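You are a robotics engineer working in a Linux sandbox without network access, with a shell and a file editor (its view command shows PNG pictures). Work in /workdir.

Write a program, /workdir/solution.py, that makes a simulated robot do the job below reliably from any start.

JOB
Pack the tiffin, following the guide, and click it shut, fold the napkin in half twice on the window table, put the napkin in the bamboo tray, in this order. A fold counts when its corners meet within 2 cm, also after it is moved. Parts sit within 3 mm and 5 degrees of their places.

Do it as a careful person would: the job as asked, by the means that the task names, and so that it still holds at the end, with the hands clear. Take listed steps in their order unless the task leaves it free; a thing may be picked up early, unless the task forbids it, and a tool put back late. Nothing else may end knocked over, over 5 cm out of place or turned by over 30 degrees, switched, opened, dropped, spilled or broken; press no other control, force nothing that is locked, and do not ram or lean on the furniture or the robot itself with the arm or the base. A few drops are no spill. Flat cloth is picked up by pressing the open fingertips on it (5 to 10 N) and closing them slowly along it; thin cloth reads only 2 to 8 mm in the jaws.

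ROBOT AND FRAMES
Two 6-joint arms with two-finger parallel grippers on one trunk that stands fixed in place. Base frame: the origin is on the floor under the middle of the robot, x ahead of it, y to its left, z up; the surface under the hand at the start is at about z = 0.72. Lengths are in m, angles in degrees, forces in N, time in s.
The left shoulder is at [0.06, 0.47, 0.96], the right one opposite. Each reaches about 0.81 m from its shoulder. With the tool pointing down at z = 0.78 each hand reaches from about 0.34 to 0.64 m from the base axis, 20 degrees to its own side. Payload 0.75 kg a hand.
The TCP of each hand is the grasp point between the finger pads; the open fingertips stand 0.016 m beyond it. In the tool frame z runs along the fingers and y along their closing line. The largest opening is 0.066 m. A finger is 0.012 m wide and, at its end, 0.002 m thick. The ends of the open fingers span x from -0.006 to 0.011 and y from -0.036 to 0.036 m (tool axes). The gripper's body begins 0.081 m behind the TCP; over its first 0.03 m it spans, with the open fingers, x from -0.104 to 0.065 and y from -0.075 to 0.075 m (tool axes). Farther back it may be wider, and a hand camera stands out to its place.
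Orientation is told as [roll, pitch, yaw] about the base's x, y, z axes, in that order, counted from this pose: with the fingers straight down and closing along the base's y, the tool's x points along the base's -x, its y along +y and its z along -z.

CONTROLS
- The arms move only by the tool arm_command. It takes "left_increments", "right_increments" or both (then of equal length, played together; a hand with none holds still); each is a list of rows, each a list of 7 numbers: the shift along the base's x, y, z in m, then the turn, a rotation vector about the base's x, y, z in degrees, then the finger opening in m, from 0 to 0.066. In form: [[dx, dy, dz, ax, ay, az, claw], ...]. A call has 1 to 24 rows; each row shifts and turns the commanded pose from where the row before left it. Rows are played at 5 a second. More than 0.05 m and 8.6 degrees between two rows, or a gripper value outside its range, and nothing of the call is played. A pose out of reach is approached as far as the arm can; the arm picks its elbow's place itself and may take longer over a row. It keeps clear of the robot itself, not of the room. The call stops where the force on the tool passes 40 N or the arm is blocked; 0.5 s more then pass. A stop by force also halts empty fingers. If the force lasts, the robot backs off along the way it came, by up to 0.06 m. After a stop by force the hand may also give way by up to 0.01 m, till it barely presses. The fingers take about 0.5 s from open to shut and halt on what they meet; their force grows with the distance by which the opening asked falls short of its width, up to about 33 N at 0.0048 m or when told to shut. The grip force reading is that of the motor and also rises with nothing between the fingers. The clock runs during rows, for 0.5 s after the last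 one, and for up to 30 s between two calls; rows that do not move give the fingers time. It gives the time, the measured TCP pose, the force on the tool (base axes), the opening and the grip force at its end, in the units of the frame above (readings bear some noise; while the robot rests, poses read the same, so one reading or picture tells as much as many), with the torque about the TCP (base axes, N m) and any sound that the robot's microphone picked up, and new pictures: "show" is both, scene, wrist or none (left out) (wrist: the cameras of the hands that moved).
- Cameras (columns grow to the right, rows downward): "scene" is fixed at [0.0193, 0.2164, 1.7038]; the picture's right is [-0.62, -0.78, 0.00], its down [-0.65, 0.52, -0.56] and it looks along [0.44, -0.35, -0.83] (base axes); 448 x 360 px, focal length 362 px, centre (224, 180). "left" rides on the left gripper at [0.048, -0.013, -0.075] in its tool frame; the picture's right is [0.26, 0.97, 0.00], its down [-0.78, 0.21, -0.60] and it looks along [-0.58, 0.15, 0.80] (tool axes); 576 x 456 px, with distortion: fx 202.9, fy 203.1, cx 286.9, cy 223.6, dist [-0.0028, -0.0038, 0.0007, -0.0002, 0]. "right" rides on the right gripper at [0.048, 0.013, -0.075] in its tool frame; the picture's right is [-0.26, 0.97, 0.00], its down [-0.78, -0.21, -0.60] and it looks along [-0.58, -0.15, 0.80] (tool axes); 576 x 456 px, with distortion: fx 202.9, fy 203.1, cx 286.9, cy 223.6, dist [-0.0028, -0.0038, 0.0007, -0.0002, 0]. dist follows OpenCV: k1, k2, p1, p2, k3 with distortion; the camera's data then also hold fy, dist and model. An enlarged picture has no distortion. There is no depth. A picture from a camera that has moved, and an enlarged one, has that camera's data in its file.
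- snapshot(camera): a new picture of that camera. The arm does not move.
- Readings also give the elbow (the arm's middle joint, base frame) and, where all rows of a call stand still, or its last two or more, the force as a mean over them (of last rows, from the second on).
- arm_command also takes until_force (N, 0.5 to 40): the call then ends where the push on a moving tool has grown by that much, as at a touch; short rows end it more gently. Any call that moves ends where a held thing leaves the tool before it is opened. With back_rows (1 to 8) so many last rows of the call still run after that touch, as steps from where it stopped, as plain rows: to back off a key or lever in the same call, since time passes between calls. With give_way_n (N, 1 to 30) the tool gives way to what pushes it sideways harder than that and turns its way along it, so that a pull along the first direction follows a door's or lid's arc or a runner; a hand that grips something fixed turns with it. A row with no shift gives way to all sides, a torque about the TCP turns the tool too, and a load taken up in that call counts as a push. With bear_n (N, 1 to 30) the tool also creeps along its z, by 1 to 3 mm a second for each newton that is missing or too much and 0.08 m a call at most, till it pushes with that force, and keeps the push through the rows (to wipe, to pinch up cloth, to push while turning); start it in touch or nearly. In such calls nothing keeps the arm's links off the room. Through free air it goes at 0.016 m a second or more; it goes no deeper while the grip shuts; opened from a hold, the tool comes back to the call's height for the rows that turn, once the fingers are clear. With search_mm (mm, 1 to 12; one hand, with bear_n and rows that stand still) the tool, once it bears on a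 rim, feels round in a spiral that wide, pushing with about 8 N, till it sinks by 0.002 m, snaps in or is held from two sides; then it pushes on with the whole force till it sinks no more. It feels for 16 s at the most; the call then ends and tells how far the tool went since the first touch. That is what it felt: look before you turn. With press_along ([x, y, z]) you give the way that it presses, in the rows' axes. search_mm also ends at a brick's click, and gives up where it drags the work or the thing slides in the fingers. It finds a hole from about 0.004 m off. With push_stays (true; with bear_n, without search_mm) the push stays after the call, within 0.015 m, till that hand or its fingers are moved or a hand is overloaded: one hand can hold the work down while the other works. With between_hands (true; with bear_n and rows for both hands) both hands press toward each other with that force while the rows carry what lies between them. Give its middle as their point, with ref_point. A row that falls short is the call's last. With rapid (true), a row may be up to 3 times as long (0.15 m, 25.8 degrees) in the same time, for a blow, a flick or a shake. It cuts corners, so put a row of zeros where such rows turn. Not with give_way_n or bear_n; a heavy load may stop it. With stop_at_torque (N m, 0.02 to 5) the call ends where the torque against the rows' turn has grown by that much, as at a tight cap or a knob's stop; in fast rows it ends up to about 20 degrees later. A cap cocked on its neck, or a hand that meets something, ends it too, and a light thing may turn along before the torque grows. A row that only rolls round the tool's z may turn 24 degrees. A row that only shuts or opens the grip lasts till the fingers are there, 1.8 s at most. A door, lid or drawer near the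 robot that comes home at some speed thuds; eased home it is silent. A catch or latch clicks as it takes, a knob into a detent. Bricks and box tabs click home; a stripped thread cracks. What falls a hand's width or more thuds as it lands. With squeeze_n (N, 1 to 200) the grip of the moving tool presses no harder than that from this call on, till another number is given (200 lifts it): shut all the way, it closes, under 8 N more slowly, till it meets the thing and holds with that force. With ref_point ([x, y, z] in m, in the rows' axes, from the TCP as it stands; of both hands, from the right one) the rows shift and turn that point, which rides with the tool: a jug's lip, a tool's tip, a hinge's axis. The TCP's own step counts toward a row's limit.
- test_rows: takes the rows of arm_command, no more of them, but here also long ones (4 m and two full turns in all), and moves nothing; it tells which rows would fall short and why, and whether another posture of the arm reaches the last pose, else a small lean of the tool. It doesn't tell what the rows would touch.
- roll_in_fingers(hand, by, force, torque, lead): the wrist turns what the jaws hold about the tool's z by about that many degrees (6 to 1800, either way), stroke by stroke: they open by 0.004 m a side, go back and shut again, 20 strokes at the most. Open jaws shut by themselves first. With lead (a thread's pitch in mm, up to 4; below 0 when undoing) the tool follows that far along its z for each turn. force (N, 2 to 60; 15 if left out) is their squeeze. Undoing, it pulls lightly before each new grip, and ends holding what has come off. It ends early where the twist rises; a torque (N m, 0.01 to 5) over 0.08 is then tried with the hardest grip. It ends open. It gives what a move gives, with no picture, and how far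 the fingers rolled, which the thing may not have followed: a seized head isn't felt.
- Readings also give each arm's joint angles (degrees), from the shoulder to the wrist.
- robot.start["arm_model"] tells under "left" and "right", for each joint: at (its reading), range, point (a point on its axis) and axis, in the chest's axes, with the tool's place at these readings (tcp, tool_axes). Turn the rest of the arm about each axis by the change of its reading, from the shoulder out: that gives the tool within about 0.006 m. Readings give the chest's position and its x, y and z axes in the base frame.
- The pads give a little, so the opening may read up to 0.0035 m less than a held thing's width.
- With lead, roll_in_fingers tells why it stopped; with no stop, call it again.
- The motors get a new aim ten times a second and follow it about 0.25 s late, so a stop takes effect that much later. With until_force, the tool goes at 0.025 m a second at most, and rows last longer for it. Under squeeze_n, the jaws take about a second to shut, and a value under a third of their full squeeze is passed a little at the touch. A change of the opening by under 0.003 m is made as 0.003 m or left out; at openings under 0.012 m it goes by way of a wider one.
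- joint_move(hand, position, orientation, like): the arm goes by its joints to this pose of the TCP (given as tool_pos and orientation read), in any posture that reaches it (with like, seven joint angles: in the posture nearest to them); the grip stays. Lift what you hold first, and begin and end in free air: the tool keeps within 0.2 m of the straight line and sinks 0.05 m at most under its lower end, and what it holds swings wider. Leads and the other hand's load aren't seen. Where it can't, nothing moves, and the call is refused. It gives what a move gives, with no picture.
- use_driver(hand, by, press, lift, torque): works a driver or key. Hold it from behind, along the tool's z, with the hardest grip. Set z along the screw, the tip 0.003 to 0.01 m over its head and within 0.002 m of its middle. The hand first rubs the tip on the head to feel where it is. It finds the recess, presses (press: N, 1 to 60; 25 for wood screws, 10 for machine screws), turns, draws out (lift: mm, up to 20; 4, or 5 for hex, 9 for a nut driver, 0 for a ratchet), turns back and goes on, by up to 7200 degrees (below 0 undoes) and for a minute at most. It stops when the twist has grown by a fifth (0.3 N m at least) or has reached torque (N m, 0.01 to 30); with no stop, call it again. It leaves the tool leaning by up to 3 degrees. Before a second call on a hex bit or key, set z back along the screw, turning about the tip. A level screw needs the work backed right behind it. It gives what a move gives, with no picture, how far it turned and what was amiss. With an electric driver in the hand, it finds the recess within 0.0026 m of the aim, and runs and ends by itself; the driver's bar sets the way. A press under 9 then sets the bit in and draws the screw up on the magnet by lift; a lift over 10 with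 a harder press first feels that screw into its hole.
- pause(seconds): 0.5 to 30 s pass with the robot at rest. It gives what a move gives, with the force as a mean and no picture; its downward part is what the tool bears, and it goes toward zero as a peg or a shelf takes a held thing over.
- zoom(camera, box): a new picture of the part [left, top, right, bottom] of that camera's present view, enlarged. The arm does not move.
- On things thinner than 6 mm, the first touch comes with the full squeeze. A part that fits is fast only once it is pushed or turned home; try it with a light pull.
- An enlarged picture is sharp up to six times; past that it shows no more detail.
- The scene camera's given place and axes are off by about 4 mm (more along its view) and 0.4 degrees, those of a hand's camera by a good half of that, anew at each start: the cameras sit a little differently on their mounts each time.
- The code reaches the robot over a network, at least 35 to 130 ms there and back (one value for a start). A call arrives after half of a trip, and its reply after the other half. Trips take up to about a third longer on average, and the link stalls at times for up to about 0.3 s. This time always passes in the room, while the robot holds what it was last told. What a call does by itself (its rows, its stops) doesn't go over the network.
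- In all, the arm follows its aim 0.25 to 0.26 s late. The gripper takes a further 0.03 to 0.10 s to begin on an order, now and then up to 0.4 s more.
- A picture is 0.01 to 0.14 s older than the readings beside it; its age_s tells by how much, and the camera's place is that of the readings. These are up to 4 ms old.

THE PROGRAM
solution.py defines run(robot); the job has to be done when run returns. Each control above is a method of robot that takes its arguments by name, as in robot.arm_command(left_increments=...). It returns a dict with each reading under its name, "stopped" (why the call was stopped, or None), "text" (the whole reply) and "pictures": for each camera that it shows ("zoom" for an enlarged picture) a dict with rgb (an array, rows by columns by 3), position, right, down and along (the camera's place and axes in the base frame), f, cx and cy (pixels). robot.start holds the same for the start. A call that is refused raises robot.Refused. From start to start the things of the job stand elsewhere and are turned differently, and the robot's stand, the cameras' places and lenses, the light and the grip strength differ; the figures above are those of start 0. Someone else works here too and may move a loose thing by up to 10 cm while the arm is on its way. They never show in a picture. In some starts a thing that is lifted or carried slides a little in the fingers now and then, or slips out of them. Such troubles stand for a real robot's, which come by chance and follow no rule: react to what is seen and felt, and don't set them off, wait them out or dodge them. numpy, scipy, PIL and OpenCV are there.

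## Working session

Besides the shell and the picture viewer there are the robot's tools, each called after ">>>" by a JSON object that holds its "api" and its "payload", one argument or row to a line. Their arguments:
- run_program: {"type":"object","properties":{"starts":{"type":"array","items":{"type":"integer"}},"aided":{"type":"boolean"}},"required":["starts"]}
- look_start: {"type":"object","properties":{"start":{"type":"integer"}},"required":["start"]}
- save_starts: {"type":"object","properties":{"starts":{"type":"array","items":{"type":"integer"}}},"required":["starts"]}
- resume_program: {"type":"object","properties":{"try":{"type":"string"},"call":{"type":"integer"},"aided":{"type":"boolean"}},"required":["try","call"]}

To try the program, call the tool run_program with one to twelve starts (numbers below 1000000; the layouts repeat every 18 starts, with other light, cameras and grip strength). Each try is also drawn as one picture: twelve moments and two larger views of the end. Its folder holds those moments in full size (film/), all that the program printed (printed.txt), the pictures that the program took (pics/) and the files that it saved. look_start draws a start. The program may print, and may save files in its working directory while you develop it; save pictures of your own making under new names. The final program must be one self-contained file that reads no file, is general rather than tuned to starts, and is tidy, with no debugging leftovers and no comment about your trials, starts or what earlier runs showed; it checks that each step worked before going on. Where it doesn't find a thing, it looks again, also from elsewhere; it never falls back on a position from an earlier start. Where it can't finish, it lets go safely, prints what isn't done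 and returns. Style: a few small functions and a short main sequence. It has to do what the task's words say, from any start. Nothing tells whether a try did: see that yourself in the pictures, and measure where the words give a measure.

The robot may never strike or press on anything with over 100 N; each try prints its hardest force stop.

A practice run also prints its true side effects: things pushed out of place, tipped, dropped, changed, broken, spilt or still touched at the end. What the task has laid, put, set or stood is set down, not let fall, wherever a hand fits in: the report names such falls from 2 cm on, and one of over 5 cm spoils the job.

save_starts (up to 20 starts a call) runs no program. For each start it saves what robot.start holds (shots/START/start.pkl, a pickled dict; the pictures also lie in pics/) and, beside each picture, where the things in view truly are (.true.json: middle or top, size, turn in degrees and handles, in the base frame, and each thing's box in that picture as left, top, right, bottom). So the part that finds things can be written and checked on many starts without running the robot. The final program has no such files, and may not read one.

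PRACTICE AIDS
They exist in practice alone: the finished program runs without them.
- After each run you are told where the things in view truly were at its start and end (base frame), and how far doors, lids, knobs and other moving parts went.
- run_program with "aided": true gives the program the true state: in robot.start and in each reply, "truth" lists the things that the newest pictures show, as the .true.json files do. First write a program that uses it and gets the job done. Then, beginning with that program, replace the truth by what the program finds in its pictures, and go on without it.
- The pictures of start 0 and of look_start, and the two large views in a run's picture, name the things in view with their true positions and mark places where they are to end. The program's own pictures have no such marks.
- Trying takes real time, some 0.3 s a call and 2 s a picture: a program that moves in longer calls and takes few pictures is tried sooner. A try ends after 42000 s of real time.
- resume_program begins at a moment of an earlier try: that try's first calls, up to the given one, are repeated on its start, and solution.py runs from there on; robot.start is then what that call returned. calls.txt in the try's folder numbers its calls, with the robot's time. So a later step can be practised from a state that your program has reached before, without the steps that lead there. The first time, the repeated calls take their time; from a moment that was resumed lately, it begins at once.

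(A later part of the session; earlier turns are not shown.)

```bash
cd /workdir; cat src/50_things.py src/55_survey.py
```

```text
# ---------------------------------------------------------------- things

def ring(radius, z=0.0, count=72):
    angles = np.linspace(0, 2 * np.pi, count, endpoint=False)
    return np.c_[radius * np.cos(angles), radius * np.sin(angles), np.full(count, z)]


TIN_RADIUS, RIM_LINE, LADDOO_RADIUS, TRAY_HALF = 0.056, 0.0546, 0.0185, 0.095
FLOOR, NESTING = 0.003, 0.006                  # a tin's floor over its foot; how deep it sits in the one below
ROTI = np.vstack([ring(0.0125, end, 36)[:, [2, 0, 1]] * [1, 1, 0.82] for end in (-0.033, 0.033)])
LADDOO = np.vstack([ring(LADDOO_RADIUS * np.cos(a), LADDOO_RADIUS * np.sin(a), 40) for a in np.linspace(-1.1, 1.5, 20)])
TRAY = ring(0.01, 0, 30) + np.sign(ring(0.01, 0, 30).round(9)) * (TRAY_HALF - 0.01)
WALL, SPOT, STRIPE = ring(TIN_RADIUS, -0.018), ring(0.005, 0, 6), ring(0.004, 0, 18) * [6, 1, 1]

# body: points whose hull is the outline; height: of their origin over the foot; top: over the origin;
# core and radius: the plan, as half the sides of a rectangle and a margin round it;
# skin: points that show its colour; hue: red less green, and green less blue, as shares of the light.
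Shape = namedtuple("Shape", "count body height top core radius skin hue")
SHAPES = {
    "tray": Shape(1, TRAY, 0.020, 0, (0.085, 0.085), 0.01, ring(0.05, -0.016, 12), (0.06, 0.12)),
    "yellow tin": Shape(1, ring(TIN_RADIUS), 0.046, 0, (0, 0), TIN_RADIUS, WALL, (0.11, 0.18)),
    "red tin": Shape(1, ring(TIN_RADIUS), 0.046, 0, (0, 0), TIN_RADIUS, WALL, (0.34, 0)),
    "green tin": Shape(1, ring(TIN_RADIUS), 0.052, 0, (0, 0), TIN_RADIUS, WALL, (-0.21, 0.1)),
    "lid": Shape(1, ring(TIN_RADIUS), 0.009, 0.022, (0, 0), TIN_RADIUS, ring(0.035, 0.002, 12), (0.01, 0.01)),
    "roti": Shape(3, ROTI, 0.010, 0.010, (0.029, 0.008), 0.004, STRIPE, (0.04, 0.085)),
    "laddoo": Shape(4, LADDOO, 0.0168, 0.014, (0, 0), LADDOO_RADIUS, SPOT, (0.14, 0.19)),
}
RESTING = np.array([0.02, 0.02, 0.0007, 0.002, 0.002, 0.5])      # how far a first guess may be off


class Thing:
    def __init__(self, kind, pos, yaw=0.0):
        self.kind, self.pos, self.rot = kind, np.array(pos, float), turn(yaw * UP)
        self.shape, self.body, self.support = SHAPES[kind], SHAPES[kind].body, 0.0
        self.small, self.tries = self.shape.count > 1, 0

    @property
    def yaw(self):
        return bearing(self.rot[:, 0])

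    def distance(self, points):
        """How far points lie outside it, or outside the column below it."""
        local = (points - self.pos) @ turn(self.yaw * UP)
        beside = np.linalg.norm(np.maximum(np.abs(local[..., :2]) - self.shape.core, 0), axis=-1) - self.shape.radius
        above = local[..., 2] - self.shape.top
        return np.where((beside > 0) & (above > 0), np.hypot(beside, above), np.maximum(beside, above))

    def points(self):
        return self.pos + self.body @ self.rot.T

    def outline(self, view, count=60):
        """Points spread evenly along its outline in a view: in its own axes, as pixels, their normals."""
        pixels = view.project(self.points())
        hull = cv2.convexHull(np.float32(pixels), returnPoints=False)[:, 0]
        hull = np.r_[hull, hull[0]]
        length = np.r_[0, np.cumsum(np.linalg.norm(np.diff(pixels[hull], axis=0), axis=1))]
        marks = (np.arange(count) + 0.5) / count * length[-1]
        own = np.transpose([np.interp(marks, length, axis) for axis in self.body[hull].T])
        pixels = view.project(self.pos + own @ self.rot.T)
        return own, pixels, normals(pixels, view.project(self.pos))

    def marks(self, view, reach):
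        """Its outline's points with a clear edge in reach; and how many are in sight at all."""
        own, pixels, outward = self.outline(view)
        seen = sample(view.free, pixels) > 0.5
        found, clear = find_edges(view.layers, pixels, outward, reach, 0.12)
        clear &= seen & (sample(view.free, found) > 0.5)
        return own[clear], found[clear], outward[clear], seen.sum()

    def fit(self, views, spread=RESTING, axes=np.eye(3), reach=0.006):
        """Move it onto the edges in these views; support tells what share of its outline they bear out."""
        pos, rot, x = self.pos, self.rot, np.zeros(6)

        def misses(x):
            self.pos, self.rot = pos + axes @ x[:3], turn(axes @ x[3:]) @ rot
            return np.concatenate([((view.project(self.pos + own @ self.rot.T) - found) * outward).sum(1)
                                   for view, (own, found, outward, _) in zip(views, marks)])

        def misfit(x):
            miss = misses(x)
            return np.r_[miss / np.sqrt(1 + (miss / softness) ** 2), 0.7 * x / spread]

        scales = [view.f / np.linalg.norm(view.pos - pos) for view in views]
        for share in (1, 0.6, 0.3, 0.15, 0.15):
            marks = [self.marks(view, max(2.5, share * reach * scale)) for view, scale in zip(views, scales)]
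            softness = max(0.8, share * reach * np.mean(scales) / 2)
            x = least_squares(misfit, x, x_scale=spread, max_nfev=8).x
        borne = np.abs(misses(x)) < max(1.0, 0.0008 * np.mean(scales))
        self.support = borne.sum() / max(25, sum(mark[3] for mark in marks))
        if self.small and borne.any():                               # one straight edge alone proves nothing
            self.support *= 1 - (unit(np.vstack([mark[0] for mark in marks])[borne] / self.body.max(0)).mean(0)[:2] ** 2).sum()
        return self

    def fit_rim(self, view):
        """Centre a tin on the bright line of its rim, if a view from above shows enough of that."""
        spokes, radii = ring(1, 0, 90), RIM_LINE + np.arange(-24, 25) * 0.00025
        pixels = view.project(self.pos + spokes[:, None] * radii[:, None])
        light = np.log(sample(view.light(), pixels) + 20)
        crest = light[:, 7:-7] - np.maximum(light[:, :-14], light[:, 14:])
        clear = (crest.max(1) > 0.03) & (sample(view.free, pixels).min(1) > 0.5)
        beyond = radii[7 + crest.argmax(1)] - RIM_LINE
        best = least_squares(lambda x: np.r_[((spokes + UP) @ x - beyond)[clear], x[2]] / 0.0004, np.zeros(3), loss="cauchy")
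        if (np.abs(best.fun) < 1.5).sum() > 30:
            self.pos = self.pos + at(best.x, 0)

    def hue(self, views):
        """Its colour in these views; a doubtful one if they hardly show it."""
        colours, skin = [], self.pos + self.shape.skin @ self.rot.T
        for view in views:
            pixels, seen = view.project(skin), True
            if self.shape.skin is WALL:
                seen = (unit(view.pos - skin) * unit((skin - self.pos) * [1, 1, 0])).sum(1) > 0.3
            colours.append(sample(view.rgb, pixels)[seen & (sample(view.free, pixels) > 0.5)])
        colours = np.vstack(colours)
        hues = -np.diff(colours) / (colours.sum(1, keepdims=True) + 20)
        return np.median(hues, 0) if len(hues) > 4 else np.add(self.shape.hue, (0.08, 0))

    def stain(self, views):
        """How far its colour in these views is from that of its kind; bright light may wash the red out of food."""
        return np.linalg.norm((self.hue(views) - self.shape.hue) * (0.45 if self.small else 1, 1))


def edge_field(views, plan, levels):
    """The edges that views show on a plan, as complex numbers: their strength, and twice their bearing."""
    total, weights = 0, 0.1
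    for view in views:
        layers, seen = plan.lay(view, view.layers, levels)
        slope = (np.gradient(layers, axis=0) + 1j * np.gradient(layers, axis=1))
        steep = (view.pos[2] - levels) ** 2 / ((view.pos[2] - levels) ** 2 + ((plan.xy - view.pos[:2]) ** 2).sum(2))
        weight = cv2.erode(seen, disc(2)) * steep ** 2
        total, weights = total + weight * (slope ** 2).sum(2) / ((np.abs(slope) ** 2).sum(2) + 0.04 ** 2), weights + weight
    return total / weights


def candidates(kind, views, plan, floor, most):
    """Things of a kind at the places and turns where the views' edges suit its plan best."""
    shape, scores = SHAPES[kind], []
    field = edge_field(views, plan, floor + shape.height)
    yaws = np.radians({"roti": np.arange(0, 180, 10), "tray": np.arange(-45, 45, 3)}.get(kind, [0]))
    for yaw in yaws:
        local = plan.stencil(np.hypot(*shape.core) + shape.radius + 0.004, yaw)
        along, across = (np.sign(axis) * np.maximum(np.abs(axis) - half, 0) for axis, half in zip(local, shape.core))
        band = np.abs(np.hypot(along, across) - shape.radius) < 0.0017
        twice = 2 * (np.arctan2(across, along) + yaw)
        scores.append(mean_under(field.real, band * np.cos(twice)) + mean_under(field.imag, band * np.sin(twice)))
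    score, turns = np.max(scores, 0), np.argmax(scores, 0)
    peaks = np.argwhere((score == cv2.dilate(score, disc(5))) & (score > 0.15))
    peaks = sorted(map(tuple, peaks), key=lambda peak: -score[peak])[:most]
    return [Thing(kind, at(plan.xy[peak], floor[peak] + shape.height), yaws[turns[peak]]) for peak in peaks]


class Bench:
    """The board and the things on and round it, as last seen; of the stack, only its top and what lies in that."""
    HOLLOW = ("tray", "red tin", "green tin")

    def __init__(self, arm, board):
        self.arm, self.board, self.things, self.hold = arm, board, [], None

    def all(self, kind):
        return [thing for thing in self.things if thing.kind == kind]

    def contents(self, tin):
        return [thing for thing in self.things if thing.small and not tin.small and gap(thing.pos, tin.pos) < 0.05]

    def floor(self, xy, small=False):
        """The height on which a thing would stand at these points; a small one may lie in the tray or a tin."""
        local = (xy - self.board[:2]) @ turn(self.board[2] * UP)[:2, :2]
        level = np.where((np.abs(local) < BOARD_HALF).all(-1), BOARD_Z, TABLE_Z)
        for thing in self.things:
            if small and thing.kind in self.HOLLOW:
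                inside = thing.distance(np.concatenate([xy, 0 * xy[..., :1]], -1)) < -0.012
                level = np.maximum(level, inside * (thing.pos[2] - thing.shape.height + FLOOR))
        return level

    def overlap(self, thing, other):
        if thing.small and other.kind in self.HOLLOW:
            return False
        return other.distance(at(thing.pos, 0)) < min(thing.shape.radius + thing.shape.core[1], TIN_RADIUS) - 0.008

    def search(self, kind, views, centre, half, others, level=None):
        """The things of a kind that these views show near a point, apart from the others; the surest first."""
        plan, shape, found, kept = Plan(centre[:2], half, 0.002), SHAPES[kind], [], []
        floor = self.floor(plan.xy, shape.count > 1) if level is None else np.full(plan.xy.shape[:2], level)
        for thing in candidates(kind, views, plan, floor, 6 + 6 * shape.count):
            if thing.stain(views) < 0.13:
                near = [view for view in views if gap(view.pos, thing.pos) < 1.7 * (view.pos[2] - thing.pos[2])]
                found.append((thing.fit(near or views).support - 3 * max(0, thing.stain(views) - 0.04), thing))
        DEBUG("search", kind, found)
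        for merit, thing in sorted(found, key=lambda entry: -entry[0]):
            if merit > (0.45 if thing.small else 0.2) and not any(self.overlap(thing, other) for other in others + kept):
                kept.append(thing)
        return kept

    def seek(self, thing, views, half):
        """The likeliest sighting of a thing near where it was, or None."""
        others = [other for other in self.things if gap(other.pos, thing.pos) > (0 if thing.small else 0.05)]
        foot = thing.pos[2] - thing.shape.height
        found = self.search(thing.kind, views, thing.pos, half, others, foot if foot > BOARD_Z + 0.02 and not thing.small else None)
        return found[0] if found else None

    def update(self, thing, sighting):
        for food in self.contents(thing):
            food.pos = food.pos + at(sighting.pos - thing.pos, 0)
        thing.pos, thing.rot, thing.support = sighting.pos, turn(sighting.yaw * UP), sighting.support

    def confirm(self, thing, view):
        """Find a thing again in a close view, where it was or near there; tell whether it is seen."""
        guesses = [thing.pos]
        if thing.small and thing.pos[2] < BOARD_Z + 0.03:
            levels = set(self.floor(thing.pos[:2] + ring(0.02, 0, 8)[:, :2], True))
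            guesses = [view.ground(view.project(thing.pos), level + thing.shape.height) for level in levels]
        sightings = [Thing(thing.kind, pos, thing.yaw).fit([view], reach=reach) for pos in guesses for reach in (0.003, 0.008)]
        if max(sighting.support for sighting in sightings) < 0.65:
            sightings += [other for other in [self.seek(thing, [view], 0.14)] if other and other.support > 0.7]
        best = max(sightings, key=lambda sighting: sighting.support)
        DEBUG("confirm", thing, best)
        if best.support > 0.35:
            self.update(thing, best)
            return True
        beside = [roti.hue([view]) for roti in self.all("roti") if 0 < gap(roti.pos, thing.pos) < 0.032]
        return len(beside) == 2 and gap(thing.hue([view]), np.mean(beside, 0)) < 0.05     # between two rotis, a third shows no sides

# Per view: its place from the board's middle, its height, the hand's turn and lean in degrees, the opening.
BOARD_VIEWS = [(0.02, 0.17, 0.98, 0, -15, 0.066), (0.02, -0.12, 0.98, 0, -15, 0.04), (-0.03, -0.12, 0.93, -70, 0, 0.066),
               (-0.03, -0.02, 0.93, -100, 0, 0.04), (-0.05, 0.05, 0.93, 80, 0, 0.066), (0.02, 0.2, 0.92, 20, 0, 0.04)]
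MORE_VIEWS = [(0.08, 0.3, 0.94, 30, 10, 0.066), (0.0, 0.3, 0.94, -40, 0, 0.066), (0.1, 0.05, 0.94, 0, 0, 0.066),
              (-0.08, 0.05, 0.94, 0, 0, 0.066), (0.03, -0.25, 0.94, -20, 0, 0.066)]


def survey_board(arm, board, places=BOARD_VIEWS):
    views = []
    for x, y, z, yaw, lean, arm.opening in places:
        rot = hand_pose(*np.radians([yaw, lean, yaw]))
        arm.move(*arm.reaching(at(board[:2] + [x, y], z) + rot @ TIP, rot))
        views.append(look(arm))
    return views


def locate_board(arm):
    """Find the board and calibrate the arm on it; give its place and the views."""
    board = find_board([View(arm.robot.snapshot(camera="scene")["pictures"]["scene"])])
    if board is None:
        board = find_board(survey_board(arm, arm.shoulder, [(0.35, 0.0, 1.05, 0, 0, OPEN)]))
    for _ in range(3):
        if board is not None:
            views = survey_board(arm, board)
            fitted, board = calibrate(views, board), find_board(views)
            if board is not None and gap(board, fitted) < 0.03:
                return fitted, views
    raise Trouble("the board is not to be found")


def take_stock(arm):
    """Find the board and all things there; give also the views."""
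    board, views = locate_board(arm)
    bench = Bench(arm, board)
    for places in ([], MORE_VIEWS):
        more, bench.things = survey_board(arm, bench.board, places), []
        for kind, shape in SHAPES.items():
            bench.things += bench.search(kind, views + more, bench.board[:2] + [0.02, 0.05], (0.29, 0.45), bench.things)[:shape.count]
        missing = [kind for kind, shape in SHAPES.items() if len(bench.all(kind)) < shape.count]
        if not missing:
            return bench, views
    raise Trouble(f"not all is to be found: {', '.join(missing)}")


def park(arm):
    """Take a hand up and out of the other's way."""
    side, arm.opening = np.sign(arm.shoulder[1]), OPEN
    if arm.tip[2] < 0.92:
        arm.move(*arm.reaching(at(arm.tip, 0.93), arm.rot))
    arm.move(*arm.reaching(np.array([0.31, 0.33 * side, 0.95]), hand_pose(0.5 * side)))


def retire(arm):
    """Let go of anything still held just over the table, and park."""
    try:
        if arm.opening < 0.005 and 0.0005 < arm.width:
            arm.robot.arm_command(**{f"{arm.side}_increments": [[0, 0, -0.02, 0, 0, 0, 0]] * 16}, until_force=12)
            arm.read(arm.robot.pause(seconds=0.5))
            arm.grip(min(arm.width + 0.015, OPEN), 3)
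            lift_off([arm], 0.016)
        park(arm)
    except (Trouble, arm.robot.Refused) as trouble:
        print(f"The {arm.side} hand is not parked ({trouble})")


# Per view: its place, the hand's turn and lean in degrees, the opening.
TABLE_VIEWS = {"right": [(0.36, 0.0, 0.9, -90, 0, 0.066), (0.36, 0.04, 0.92, 40, 0, 0.066)],
               "left": [(0.36, 0.02, 0.96, -90, 0, 0.066), (0.45, 0.06, 0.9, -120, 0, 0.04), (0.33, -0.06, 0.92, -50, 15, 0.066),
                        (0.33, 0.08, 0.95, 0, 0, 0.04), (0.38, 0.12, 0.86, 70, 0, 0.066)]}


def calibrate_both(left, bench, views):
    """Calibrate the arms together, on the board and on the napkin's checks."""
    for arm in (bench.arm, left):
        views = views + survey_board(arm, np.zeros(3), TABLE_VIEWS[arm.side])
        park(arm)
    bench.board = calibrate(views, bench.board)
```

```bash
cd /workdir; cat src/60_tiffin.py
```

```text
# ---------------------------------------------------------------- handling

# wall: how far from its middle a thing is pinched; level: the fingertips' height over its origin;
# widths: what the jaws read on it; squeeze: the force to hold it with; lean: the best lean of the hand;
# play: how far it may sit from where it was taken, in tool axes (three shifts and three turns).
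Grip = namedtuple("Grip", "wall level openings widths squeeze lean play")
TIN_GRIP = Grip(0.0545, -0.024, (0.024, 0.014), (0.001, 0.008), 200, 0, (0.01, 0.002, 0.002, 0.02, 0.02, 0.02))
GRIPS = {
    "red tin": TIN_GRIP, "green tin": TIN_GRIP,
    "lid": Grip(0, 0.009, (0.045,), (0.014, 0.030), 200, 0, (0.01, 0.001, 0.002, 0.01, 0.03, 0.01)),
    "roti": Grip(0, -0.001, (0.038, 0.030), (0.014, 0.027), 8, 0, (0.01, 0.001, 0.0003, 0.002, 0.005, 0.01)),
    "laddoo": Grip(0, -0.002, (0.054, 0.043), (0.028, 0.040), 8, 0.26, (0.01, 0.0005, 0.002, 0.01, 0.01, 0.01)),
}


def hand_points(opening):
    """Points on the fingers, the gripper's body and the cameras in tool axes, and the room that each needs."""
    fingers = [(0.004 + x * (0.006 + 0.3 * up), side * (opening / 2 + y * (0.002 + 0.3 * up)), 0.016 - up)
               for up in np.arange(0, 0.08, 0.006) for x in (-1, 0, 1) for y in (0, 1) for side in (-1, 1)]
    body = [(x, y, z) for x in np.linspace(-0.104, 0.065, 9) for y in np.linspace(-0.075, 0.075, 7) for z in (-0.081, -0.11)]
    body += [(x, y, z) for x, z in ((0.065, -0.07), (0.035, -0.06), (-0.16, -0.13)) for y in (-0.02, 0.01, 0.04)]
    return np.array(fingers + body), np.r_[np.zeros(len(fingers)), np.full(len(body), 0.005)]


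def room(bench, thing, pose, opening):
    """The least gap between the hand at a pose and all but this thing."""
    points, needs = hand_points(opening)
    points = pose[0] + points @ pose[1].T
    gaps = [other.distance(points) for other in bench.things if other is not thing and gap(other.pos, pose[0]) < 0.3]
    local, own = [(p - at(bench.board, TABLE_Z)) @ turn(bench.board[2] * UP) for p in (points, thing.pos)]
    foot = max(0.195, own[0] + 0.03)                                  # the guide leans back behind the board
    gaps += [0.87 * (foot + 0.55 * local[:, 2] - local[:, 0]), local[:, 2]]
    return (np.min(gaps, 0) - needs).min()


def away(rot):
    """The way by which a hand comes and goes: along its fingers, but steeper if they lean far."""
    return unit(UP - rot[2, 1] * rot[:, 1] - rot[:, 2])


def feasible(bench, thing, pose, opening):
    """Whether the hand can come to a pose, touching nothing but with the very fingertips."""
    way = [(pose[0] + back * away(pose[1]), pose[1]) for back in (0, 0.02, 0.05, 0.09)]
    return (all(room(bench, thing, step, opening) > least for step, least in zip(way, (-0.004, 0, 0, 0)))
            and all(bench.arm.posture(*step, 0.02) is not None for step in way))


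def inner_pose(food, point, yaw, tin):
    """The hand's orientation at a point in a tin: it leans clear of the wall."""
    outward, share = bearing(point - tin.pos), min(1.0, gap(point, tin.pos) / 0.022)
    if food.kind == "roti":
        return hand_pose(wrap(yaw, np.pi), 0.07 * share, outward)
    return hand_pose(outward, GRIPS[food.kind].lean * share, outward)


def plan_grasp(bench, thing, goal=None):
    """The best pose and opening to take a thing, or None; with a goal, such that it can be set down level there."""
    arm, grip, plans = bench.arm, GRIPS[thing.kind], []
    for tin in bench.things:
        if tin.kind.endswith("tin") and thing in bench.contents(tin):
            return *tip_pose(thing.pos + grip.level * UP, inner_pose(thing, thing.pos, thing.yaw, tin)), grip.openings[-1]
    yaws = thing.yaw + np.arange(0, 2 * np.pi, np.pi if thing.kind == "roti" else np.pi / 10)
    leans = np.arange(0, 0.25 if goal is not None and thing.kind == "roti" else 0.95, 0.1)
    for yaw, wall, lean in product(yaws, {grip.wall, -grip.wall}, leans):
        tip = thing.pos + wall * heading(yaw + np.pi / 2) + grip.level * UP
        for side in (0,) if not lean else np.arange(4) * np.pi / 2 if thing.small and lean < 0.45 else (0, np.pi):
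            pose, tilt = tip_pose(tip, hand_pose(yaw, lean, yaw + side)), gap(lean * heading(side), (grip.lean, 0))
            twist = abs(wrap(yaw - bearing(tip - arm.shoulder))) + 0.5 * abs(wrap(yaw - bearing(-arm.rot[:, 0])))
            plans += [(min(room(bench, thing, pose, opening), 0.006) + 0.15 * opening - 0.012 * tilt - 0.0006 * twist, pose, opening)
                      for opening in grip.openings]
    for _, (pos, rot), opening in sorted(plans, key=lambda plan: -plan[0]):
        arrives = goal is None or thing.small or arm.posture(pos + goal - thing.pos + 0.03 * UP, rot, 0.06) is not None
        if arrives and feasible(bench, thing, (pos, rot), opening):
            return pos, rot, opening
    return None


def travel(bench, pos, rot):
    """Go up, across above everything, and down to a pose."""
    arm, height = bench.arm, max(thing.pos[2] + thing.shape.top for thing in bench.things) + 0.055
    if gap(arm.pos, pos) > 0.04 or np.linalg.norm(turn_between(arm.rot, rot)) > 0.3:
        if arm.tip[2] < height - 0.015:
            arm.move(*arm.reaching(at(arm.tip, height), arm.rot))
        arm.move(*arm.reaching(at(pos + rot @ TIP, max(height, (pos + rot @ TIP)[2])), rot))
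    arm.move(pos, rot, within=0.002)


def look_down(bench, point, height, turned=0.0):
    """A view from the hand's camera, set right above a point."""
    arm, yaw = bench.arm, bearing(point - bench.arm.shoulder) + turned
    spot = arm.shoulder + limited(at(point + 0.005 * heading(yaw) - arm.shoulder, 0), 0.62)
    arm.opening = OPEN
    travel(bench, *arm.reaching(at(spot, height), hand_pose(yaw)))
    return look(arm)


def recover(bench, thing):
    """Look for a thing from above: round where it was, and then all over the board."""
    height = max(other.pos[2] + other.shape.top for other in bench.things) + 0.1
    views = [look_down(bench, thing.pos, height, turned) for turned in (0, 1.2)]
    sighting = bench.seek(thing, views, 0.2)
    if not sighting:
        sighting = bench.seek(thing, views + survey_board(bench.arm, bench.board), 0.5)
    if not sighting:
        raise Trouble(f"the {thing.kind} is not to be found")
    bench.update(thing, sighting)


def inspect(bench, tin, *foods):
    """Look straight down on a tin, and see where it and these things in it are."""
    view = look_down(bench, tin.pos, tin.pos[2] + 0.055)
    for thing in (tin, *foods):
        if not bench.confirm(thing, view):
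            recover(bench, thing)
    tin.fit_rim(view)
    DEBUG("inspect", (tin, *foods))


class Hold:
    """A thing in the fingers, and where it sits in them."""

    def __init__(self, arm, thing):
        self.arm, self.thing, self.grip = arm, thing, GRIPS[thing.kind]
        self.pos, self.rot = (thing.pos - arm.pos) @ arm.rot, arm.rot.T @ thing.rot
        self.pos[1], self.upright = np.sign(self.pos[1]) * self.grip.wall, arm.rot

    def firm(self):
        return self.grip.widths[0] < self.arm.width < self.grip.widths[1]

    def check(self):
        if not self.firm():
            raise Mishap(f"the {self.thing.kind} is not in the fingers")

    def measure(self):
        """Look where it sits now; give the view, with the thing blotted out."""
        self.check()
        view = look(self.arm)
        seen = Thing(self.thing.kind, view.from_tool(self.pos))
        seen.rot = view.tool @ self.rot
        if seen.fit([view], np.array(self.grip.play), view.tool).support > 0.2:
            self.pos[::2] = ((seen.pos - view.tcp) @ view.tool)[::2]          # across, the jaws hold it in place
        DEBUG("held", self, seen)
        view.hide(np.vstack([seen.points(), seen.points() - (not seen.small) * seen.shape.height * UP]), 4)
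        return view

    def pose(self, goal, rot):
        """The hand's pose, turned so, that brings the thing's foot to where it stands at goal."""
        return goal - rot @ self.pos + limited(self.thing.shape.height * at(rot @ self.rot @ UP, 0), 0.003), rot


def take(bench, thing, pos, rot, opening):
    """Go to a thing, see that it is still there, and lift it; tell whether it was."""
    arm, grip = bench.arm, GRIPS[thing.kind]
    arm.opening = opening
    for rise in (0.05, 0.0):
        planned, yaw = thing.pos, thing.yaw
        travel(bench, pos + (rise + thing.shape.top - grip.level + 0.012) * away(rot), rot)
        if not bench.confirm(thing, look(arm)):
            recover(bench, thing)
            return False
        spin = (thing.kind == "roti") * wrap(thing.yaw - yaw, np.pi)
        if gap(thing.pos, planned) > 0.008 or abs(spin) > 0.15:
            return False
        pos, rot = thing.pos + turn(spin * UP) @ (pos - planned), turn(spin * UP) @ rot
    arm.move(pos + 0.012 * away(rot), rot, step=0.012, within=0.0015)
    arm.move(pos, rot, step=0.006, within=0.0012)
    arm.grip(0.0, squeeze_n=grip.squeeze)
    bench.hold = Hold(arm, thing)
    DEBUG("gripped", bench.hold, pos)
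    arm.move(pos + 0.04 * away(rot), rot, step=0.012)
    bench.hold.check()
    return True


def set_down(bench, goal, rot, clear, opening, drop=-0.002, shifts=()):
    """Lower the held thing from so far above its goal, by way of some shifts; open the fingers and draw them out."""
    arm, hold = bench.arm, bench.hold
    pos, rot = hold.pose(goal, rot)
    arm.move(pos + clear * UP, rot, step=0.012, within=0.001)
    DEBUG("over", hold, goal)
    arm.move(pos + max(drop, 0.003) * UP, rot, step=0.005, within=0.0008)
    if shifts:
        arm.follow([(pos + shift, rot) for shift in shifts])
    if drop < 0.003:
        arm.move(pos + drop * UP, rot, step=0.003)
    hold.check()
    DEBUG("down", hold, pos)
    bench.hold, hold.thing.pos, hold.thing.rot = None, goal, turn(bearing(rot @ hold.rot[:, 0]) * UP)
    arm.grip(opening, 3)
    DEBUG("open", hold, pos)
    arm.follow([(pos + drop * UP + rise * away(rot), rot) for rise in (0.003, 0.006, 0.01, 0.015, 0.022, 0.032, 0.045, 0.06)])


def free_spots(bench, thing):
    """Places on the board in easy reach: first the near ones with room all round."""
    xs, ys = (np.linspace(-half, half, int(half / 0.01)) for half in BOARD_HALF - thing.shape.radius - 0.03)
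    grid = on_board(bench.board, np.array([(x, y, BOARD_Z) for x in xs for y in ys]))
    spots = np.array([spot for spot in grid if 0.33 < gap(spot, bench.arm.shoulder) < (0.61 if thing.small else 0.53)])
    others = [other for other in bench.things if other is not thing and other not in bench.contents(thing)]
    roomy = np.minimum(np.min([other.distance(spots) for other in others], 0), thing.shape.radius + 0.07)
    return spots[np.argsort(0.05 * np.linalg.norm(spots - thing.pos, axis=1) - roomy)], others


def put_aside(bench):
    """Set the held thing down on a free part of the board, so that it stands level."""
    hold, shoulder = bench.hold, bench.arm.shoulder
    for spot in free_spots(bench, hold.thing)[0]:
        goal = spot + hold.thing.shape.height * UP
        rot = turn(hold.thing.small * wrap(bearing(goal - shoulder) - bearing(hold.thing.pos - shoulder)) * UP) @ hold.upright
        rot = hand_pose(bearing(goal - shoulder)) if hold.thing.kind == "laddoo" else rot
        if feasible(bench, hold.thing, hold.pose(goal, rot), hold.grip.openings[0]):
            travel(bench, *hold.pose(goal + 0.03 * UP, rot))
            return set_down(bench, goal, rot, 0.012, hold.grip.openings[0])
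    raise Trouble(f"there is no room to put down the {hold.thing.kind}")


def drag_stack(bench, tin, thing):
    """Pinch the top tin's rim and draw the stack away from a thing."""
    arm, (spots, others) = bench.arm, free_spots(bench, tin)
    for spot in spots:
        way = at(tin.pos, BOARD_Z) + np.linspace(0.1, 1, 10)[:, None] * at(spot - tin.pos, 0)
        if gap(spot, tin.pos) < 0.14 and gap(spot, thing.pos) > gap(tin.pos, thing.pos) + 0.03 and min(other.distance(way).min() for other in others) > TIN_RADIUS:
            break
    else:
        raise Trouble("there is no room to move the tiffin to")
    shift, arm.opening = at(spot - tin.pos, 0), 0.024
    pos, rot = tip_pose(tin.pos + 0.055 * unit(shift) - 0.012 * UP, hand_pose(wrap(bearing(shift) + np.pi / 2, np.pi)))
    travel(bench, pos + 0.025 * UP, rot)
    arm.move(pos, rot, step=0.008, within=0.002)
    arm.grip(0.0, squeeze_n=200)
    arm.move(pos + shift, rot, step=0.005)
    arm.grip(0.024, 2)
    arm.move(arm.pos + 0.05 * UP, step=0.01)
    bench.update(tin, Thing(tin.kind, tin.pos + shift))
    inspect(bench, tin)


def fetch(bench, thing, goal, stack):
    """Get a thing into the fingers; where it is hard to get at, look again, and move it or the stack."""
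    sure = False
    for _ in range(8):
        if bench.hold:
            return bench.hold
        if plan := plan_grasp(bench, thing, goal):
            take(bench, thing, *plan)
        elif not sure:
            recover(bench, thing)
        elif plan := plan_grasp(bench, thing):
            if take(bench, thing, *plan):
                put_aside(bench)
        elif stack.kind != "yellow tin" and gap(stack.pos, thing.pos) < 0.25:
            drag_stack(bench, stack, thing)
        else:
            break
        sure = not plan
    raise Mishap(f"the {thing.kind} cannot be taken")


def regain(bench):
    """After a mishap: go up, and if the held thing has got away, look for it."""
    arm, hold = bench.arm, bench.hold
    arm.grip(arm.opening, 2)
    below = arm.pos + arm.rot @ hold.pos if hold else None
    arm.move(*arm.reaching(arm.tip - 0.04 * arm.rot[:, 2], arm.rot))
    if hold and not hold.firm():
        bench.hold, thing = None, hold.thing
        thing.pos = at(below, BOARD_Z + thing.shape.height)
        recover(bench, thing)


def persist(step, bench, thing, *place):
    """Repeat a step till it is seen to have worked."""
    for _ in range(10):
        try:
            if step(bench, thing, *place):
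                return
        except Mishap as mishap:
            print(f"{thing.kind}: {mishap}; trying again")
            regain(bench)
    raise Trouble(f"the {thing.kind} is not in its place")


# ---------------------------------------------------------------- the tiffin

# Per piece: its place in the tin, in the board's axes, and how high over its middle the fingertips have to stay.
ROTI_SLOTS = [(0, 0.024, -0.004), (0, -0.024, -0.004), (0, 0, 0.011)]
LADDOO_SLOTS = [(0.0202 * x, 0.0202 * y, 0.002) for x, y in ((1, -1), (-1, 1), (1, 1), (-1, -1))]
# How a tin feels for its seat; the lid, which would tip and jam on a wide round, only gets a nudge.
NUDGE = [*ring(0.0015, 0.002, 8), 0]
SPIRAL = [*NUDGE[:-1], *ring(0.003, 0, 10), 0]


def seat(tier, base):
    """Where a tin or the lid sits on the tin below it."""
    return base.pos + (tier.shape.height - NESTING) * UP


def press_home(bench, tier):
    """Press on the middle of a tin's floor, or on the lid's knob; tell whether it is heard to catch."""
    arm, outward = bench.arm, unit(at(tier.pos - bench.arm.shoulder, 0))
    level = tier.pos[2] + (tier.shape.top if tier.kind == "lid" else FLOOR - tier.shape.height)
    down = -UP - 0.25 * outward                 # the soft arm would slide outward under a push straight down
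    arm.opening = 0.008
    pos, rot = arm.reaching(at(tier.pos, level), hand_pose(bearing(outward)))
    travel(bench, pos + 0.006 * UP, rot)
    for force in (8, 16, 23, 30):
        reply = play({arm: [[0] * 6 + [arm.opening]] * 7}, bear_n=force, press_along=list(unit(down)))
        DEBUG("press", force, pos)
        if "heard: snap" in reply["text"]:
            break
    for _ in range(6):
        if arm.pos[2] < pos[2] + 0.02:
            play({arm: [[*(-0.008 * down), 0, 0, 0, arm.opening]] * 4})
    return "heard: snap" in reply["text"]


def still_there(bench, tin):
    """With a thing in the fingers, look whether a tin stands where it did."""
    sighting = Thing(tin.kind, tin.pos).fit([bench.hold.measure()], reach=0.004)
    DEBUG("confirm", tin, sighting)
    return sighting.support > 0.21 and gap(sighting.pos, tin.pos) < 0.006


def stack(bench, tier, base):
    """Set a tin or the lid on the top tin and press it home; one that lies askew there is taken off first."""
    askew = not bench.hold and gap(tier.pos, base.pos) < 0.05
    hold = fetch(bench, tier, seat(tier, base), base)
    rot = hand_pose(bearing(base.pos - bench.arm.shoulder))
    aside = rot @ ([0.02, -0.14, 0.06] if hold.pos[1] >= 0 else [0, 0.12, 0.06])     # from here the base is in sight
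    travel(bench, *bench.arm.reaching(hold.pose(seat(tier, base) - aside, rot)[0] + rot @ TIP, rot))
    if askew or not still_there(bench, base):
        put_aside(bench)
        inspect(bench, base)
        return False
    bench.arm.move(*hold.pose(seat(tier, base) + 0.035 * UP, hold.upright))
    hold.measure()
    set_down(bench, seat(tier, base), hold.upright, 0.012, hold.grip.openings[-1], shifts=NUDGE if tier.kind == "lid" else SPIRAL)
    inspect(bench, tier)
    if gap(tier.pos, base.pos) > 0.02 or not press_home(bench, tier):
        return False
    bench.things = [thing for thing in bench.things if thing is tier or gap(thing.pos, tier.pos) > 0.05]
    return True


def pack(bench, food, tin, slot):
    """Lay a roti or a laddoo at its place in a tin."""
    offset, yaw = turn(bench.board[2] * UP) @ at(slot, food.shape.height + FLOOR - tin.shape.height), bench.board[2]
    hold = fetch(bench, food, tin.pos + offset, tin)
    rot = inner_pose(food, tin.pos + offset, yaw, tin)
    travel(bench, *hold.pose(tin.pos + 0.055 * UP, rot))
    if not still_there(bench, tin):
        put_aside(bench)
        inspect(bench, tin)
        return False
    drop = np.clip(slot[2] + TIP[2] - hold.pos[2], 0, 0.015)
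    set_down(bench, tin.pos + offset, rot, food.shape.height + food.shape.top, hold.grip.openings[-1], drop)
    inspect(bench, tin, food)
    food.tries += 1
    return gap(food.pos, tin.pos + offset) < (0.003 if food.tries < 3 and any(slot[:2]) else 0.012)


def next_food(bench, kind, tin):
    """The nearest loose piece that is easy to take."""
    loose = sorted(set(bench.all(kind)) - set(bench.contents(tin)), key=lambda food: gap(food.pos, bench.arm.shoulder))
    return next((food for food in loose if plan_grasp(bench, food, tin.pos)), loose[0])


def pack_tiffin(bench):
    """Follow the guide: the red tin, three rotis, the green tin, four laddoos, the lid."""
    (yellow,), (red,), (green,), (lid,) = map(bench.all, ("yellow tin", "red tin", "green tin", "lid"))
    inspect(bench, yellow)
    for tin, base, kind, slots in ((red, yellow, "roti", ROTI_SLOTS), (green, red, "laddoo", LADDOO_SLOTS)):
        persist(stack, bench, tin, base)
        inspect(bench, tin)
        for slot in slots:
            persist(pack, bench, next_food(bench, kind, tin), tin, slot)
    persist(stack, bench, lid, green)
```

```bash
cd /workdir; ./final.sh; cat > unused.py <<'E'
import ast,re,collections
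s=open('solution.py').read(); t=ast.parse(s)
loads=collections.Counter(n.id for n in ast.walk(t) if isinstance(n,ast.Name) and isinstance(n.ctx,ast.Load))
attrs=collections.Counter(n.attr for n in ast.walk(t) if isinstance(n,ast.Attribute) and isinstance(n.ctx,ast.Load))
for n in ast.walk(t):
    if isinstance(n,(ast.FunctionDef,ast.ClassDef)) and not loads[n.name] and not attrs[n.name] and n.name not in('run','__init__'): print('unused def',n.name)
    if isinstance(n,ast.Attribute) and isinstance(n.ctx,ast.Store) and not attrs[n.attr]: print('unused attr',n.attr)
    if isinstance(n,ast.alias) and not loads[n.asname or n.name]: print('unused import',n.name)
    if isinstance(n,ast.FunctionDef):
        L={m.id for m in ast.walk(n) if isinstance(m,ast.Name) and isinstance(m.ctx,ast.Load)}
        S={m.id for m in ast.walk(n) if isinstance(m,ast.Name) and isinstance(m.ctx,ast.Store)}|{a.arg for a in n.args.args}
        if S-L-{'_','self'}: print('unused local',n.name,S-L-{'_','self'})
import builtins
stores={n.id for n in ast.walk(t) if isinstance(n,ast.Name) and isinstance(n.ctx,ast.Store)}|{n.name for n in ast.walk(t) if isinstance(n,(ast.FunctionDef,ast.ClassDef,ast.ExceptHandler))}|{n.arg for n in ast.walk(t) if isinstance(n,ast.arg)}|{n.asname or n.name for n in ast.walk(t) if isinstance(n,ast.alias)}
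print('undefined',[k for k in loads if k not in stores and not hasattr(builtins,k)])
print('unused globals',[m.id for n in t.body if isinstance(n,ast.Assign) for m in ast.walk(n) if isinstance(m,ast.Name) and isinstance(m.ctx,ast.Store) and not loads[m.id]])
print('long',sum(len(l)>140 for l in s.split('\n')), max(map(len,s.split('\n'))))
E
python3 unused.py; grep -n 'self.squeeze\|\.force\b\|\.squeeze' solution.py
```

```text
0
1806 solution.py
unused attr force
undefined []
unused globals []
long 5 163
135:        self.width, self.squeeze = reply[f"{self.side}_width"], reply[f"{self.side}_grip_force"]
136:        self.force = np.array(reply[f"{self.side}_ft_force"])
993:    arm.grip(0.0, squeeze_n=grip.squeeze)
```

```bash
cd /workdir; python3 - <<'E'
p='src/20_arm.py'; s=open(p).read()
s=s.replace('''        self.width, self.squeeze = reply[f"{self.side}_width"], reply[f"{self.side}_grip_force"]
        self.force = np.array(reply[f"{self.side}_ft_force"])
''','''        self.width = reply[f"{self.side}_width"]
''')
open(p,'w').write(s)
p='src/70_napkin.py'; s=open(p).read()
s=s.replace("def pinch_layer(arms, thickness=0.004):","def pinch_layer(arms):").replace("arm.width > thickness]","arm.width > 0.004]")
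open(p,'w').write(s)
for f in ('src/20_arm.py','src/30_view.py','src/50_things.py','src/55_survey.py','src/60_tiffin.py'):
    s=open(f).read()
    print(f,repr(s[:30]),repr(s[-20:]))
E
grep -n '\.force\|\.squeeze' t_common.py t_h.py t_tif.py t70.py | cut -c1-120
```

```text
src/20_arm.py '\n# ---------------------------' ':\n            break\n'
src/30_view.py '\n# ---------------------------' ' np.vstack(across)\n\n'
src/50_things.py '\n# ---------------------------' 'hird shows no sides\n'
src/55_survey.py '\n# Per view: its place from th' 'views, bench.board)\n'
src/60_tiffin.py '\n# ---------------------------' ' bench, lid, green)\n'
t_common.py:43:        A=arm or s.R; r=A.reply; print(tag,'pos',(A.pos*1e3).round(1),'tilt',np.degrees(A.rot[:2,2]).roun
```

```bash
cd /workdir; for f in 20_arm 30_view 55_survey 60_tiffin; do sed -i '1i\\' src/$f.py; done; python3 - <<'E'
p='/workdir/src/55_survey.py'; s=open(p).read()
s=s.replace("\n\n# Per view: its place from the board's","\n\n# ---------------------------------------------------------------- looking round\n\n# Per view: its place from the board's",1)
open(p,'w').write(s)
E
cat t_common.py t_h.py t55.py > t.py; ./build.sh t.py; DRY=1 python3 dry.py 10 2>&1 | tail -4; ./final.sh; python3 unused.py; grep -n -B3 -A1 '^# ------' solution.py | head -60; cp solution.py old/final_173.py
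```

```text
laid l [311,330,950] q[ 28 -10 120   0  71  57] l0 r [338,-239,743] q[ 53  46  90 -24  78  65] l39 
stowed l [311,330,950] q[ 28 -10 120   0  71  57] l0 r [339,-200,875] q[ 55  36  79 -22  98  58] l39 
TROUBLE the napkin does not lie folded in the tray
dry ok 353.80000000000007 215
0
1811 solution.py
undefined []
unused globals []
long 5 163
28-    """Something went wrong, and the step may be tried again."""
29-
30-
31:# ---------------------------------------------------------------- geometry
32-
--
83-    return tip - rot @ TIP, rot
84-
85-
86:# ---------------------------------------------------------------- arms
87-
--
279-            break
280-
281-
282:# ---------------------------------------------------------------- pictures
283-
--
411-    return np.vstack(points), np.vstack(found), np.vstack(across)
412-
413-
414:# ---------------------------------------------------------------- calibration
415-
--
529-    place(x)
530-    return x[:3]
531-
532:# ---------------------------------------------------------------- things
533-
--
750-        return len(beside) == 2 and gap(thing.hue([view]), np.mean(beside, 0)) < 0.05     # between two rotis, a third shows no sides
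751-
752-
753:# ---------------------------------------------------------------- looking round
754-
--
831-    bench.board = calibrate(views, bench.board)
832-
833-
834:# ---------------------------------------------------------------- handling
835-
--
1107-    raise Trouble(f"the {thing.kind} is not in its place")
1108-
1109-
1110:# ---------------------------------------------------------------- the tiffin
1111-
--
1202-    persist(stack, bench, lid, green)
1203-
1204-
1205:# ---------------------------------------------------------------- the napkin
1206-
--
1789-    raise Trouble("the napkin does not lie folded in the tray")
1790-
1791-
1792:# ---------------------------------------------------------------- the job
1793-
```

```bash
cd /workdir; sed -i '1i\\' src/50_things.py; ./final.sh; cp solution.py old/final_173.py
```

```text
0
1812 solution.py
```

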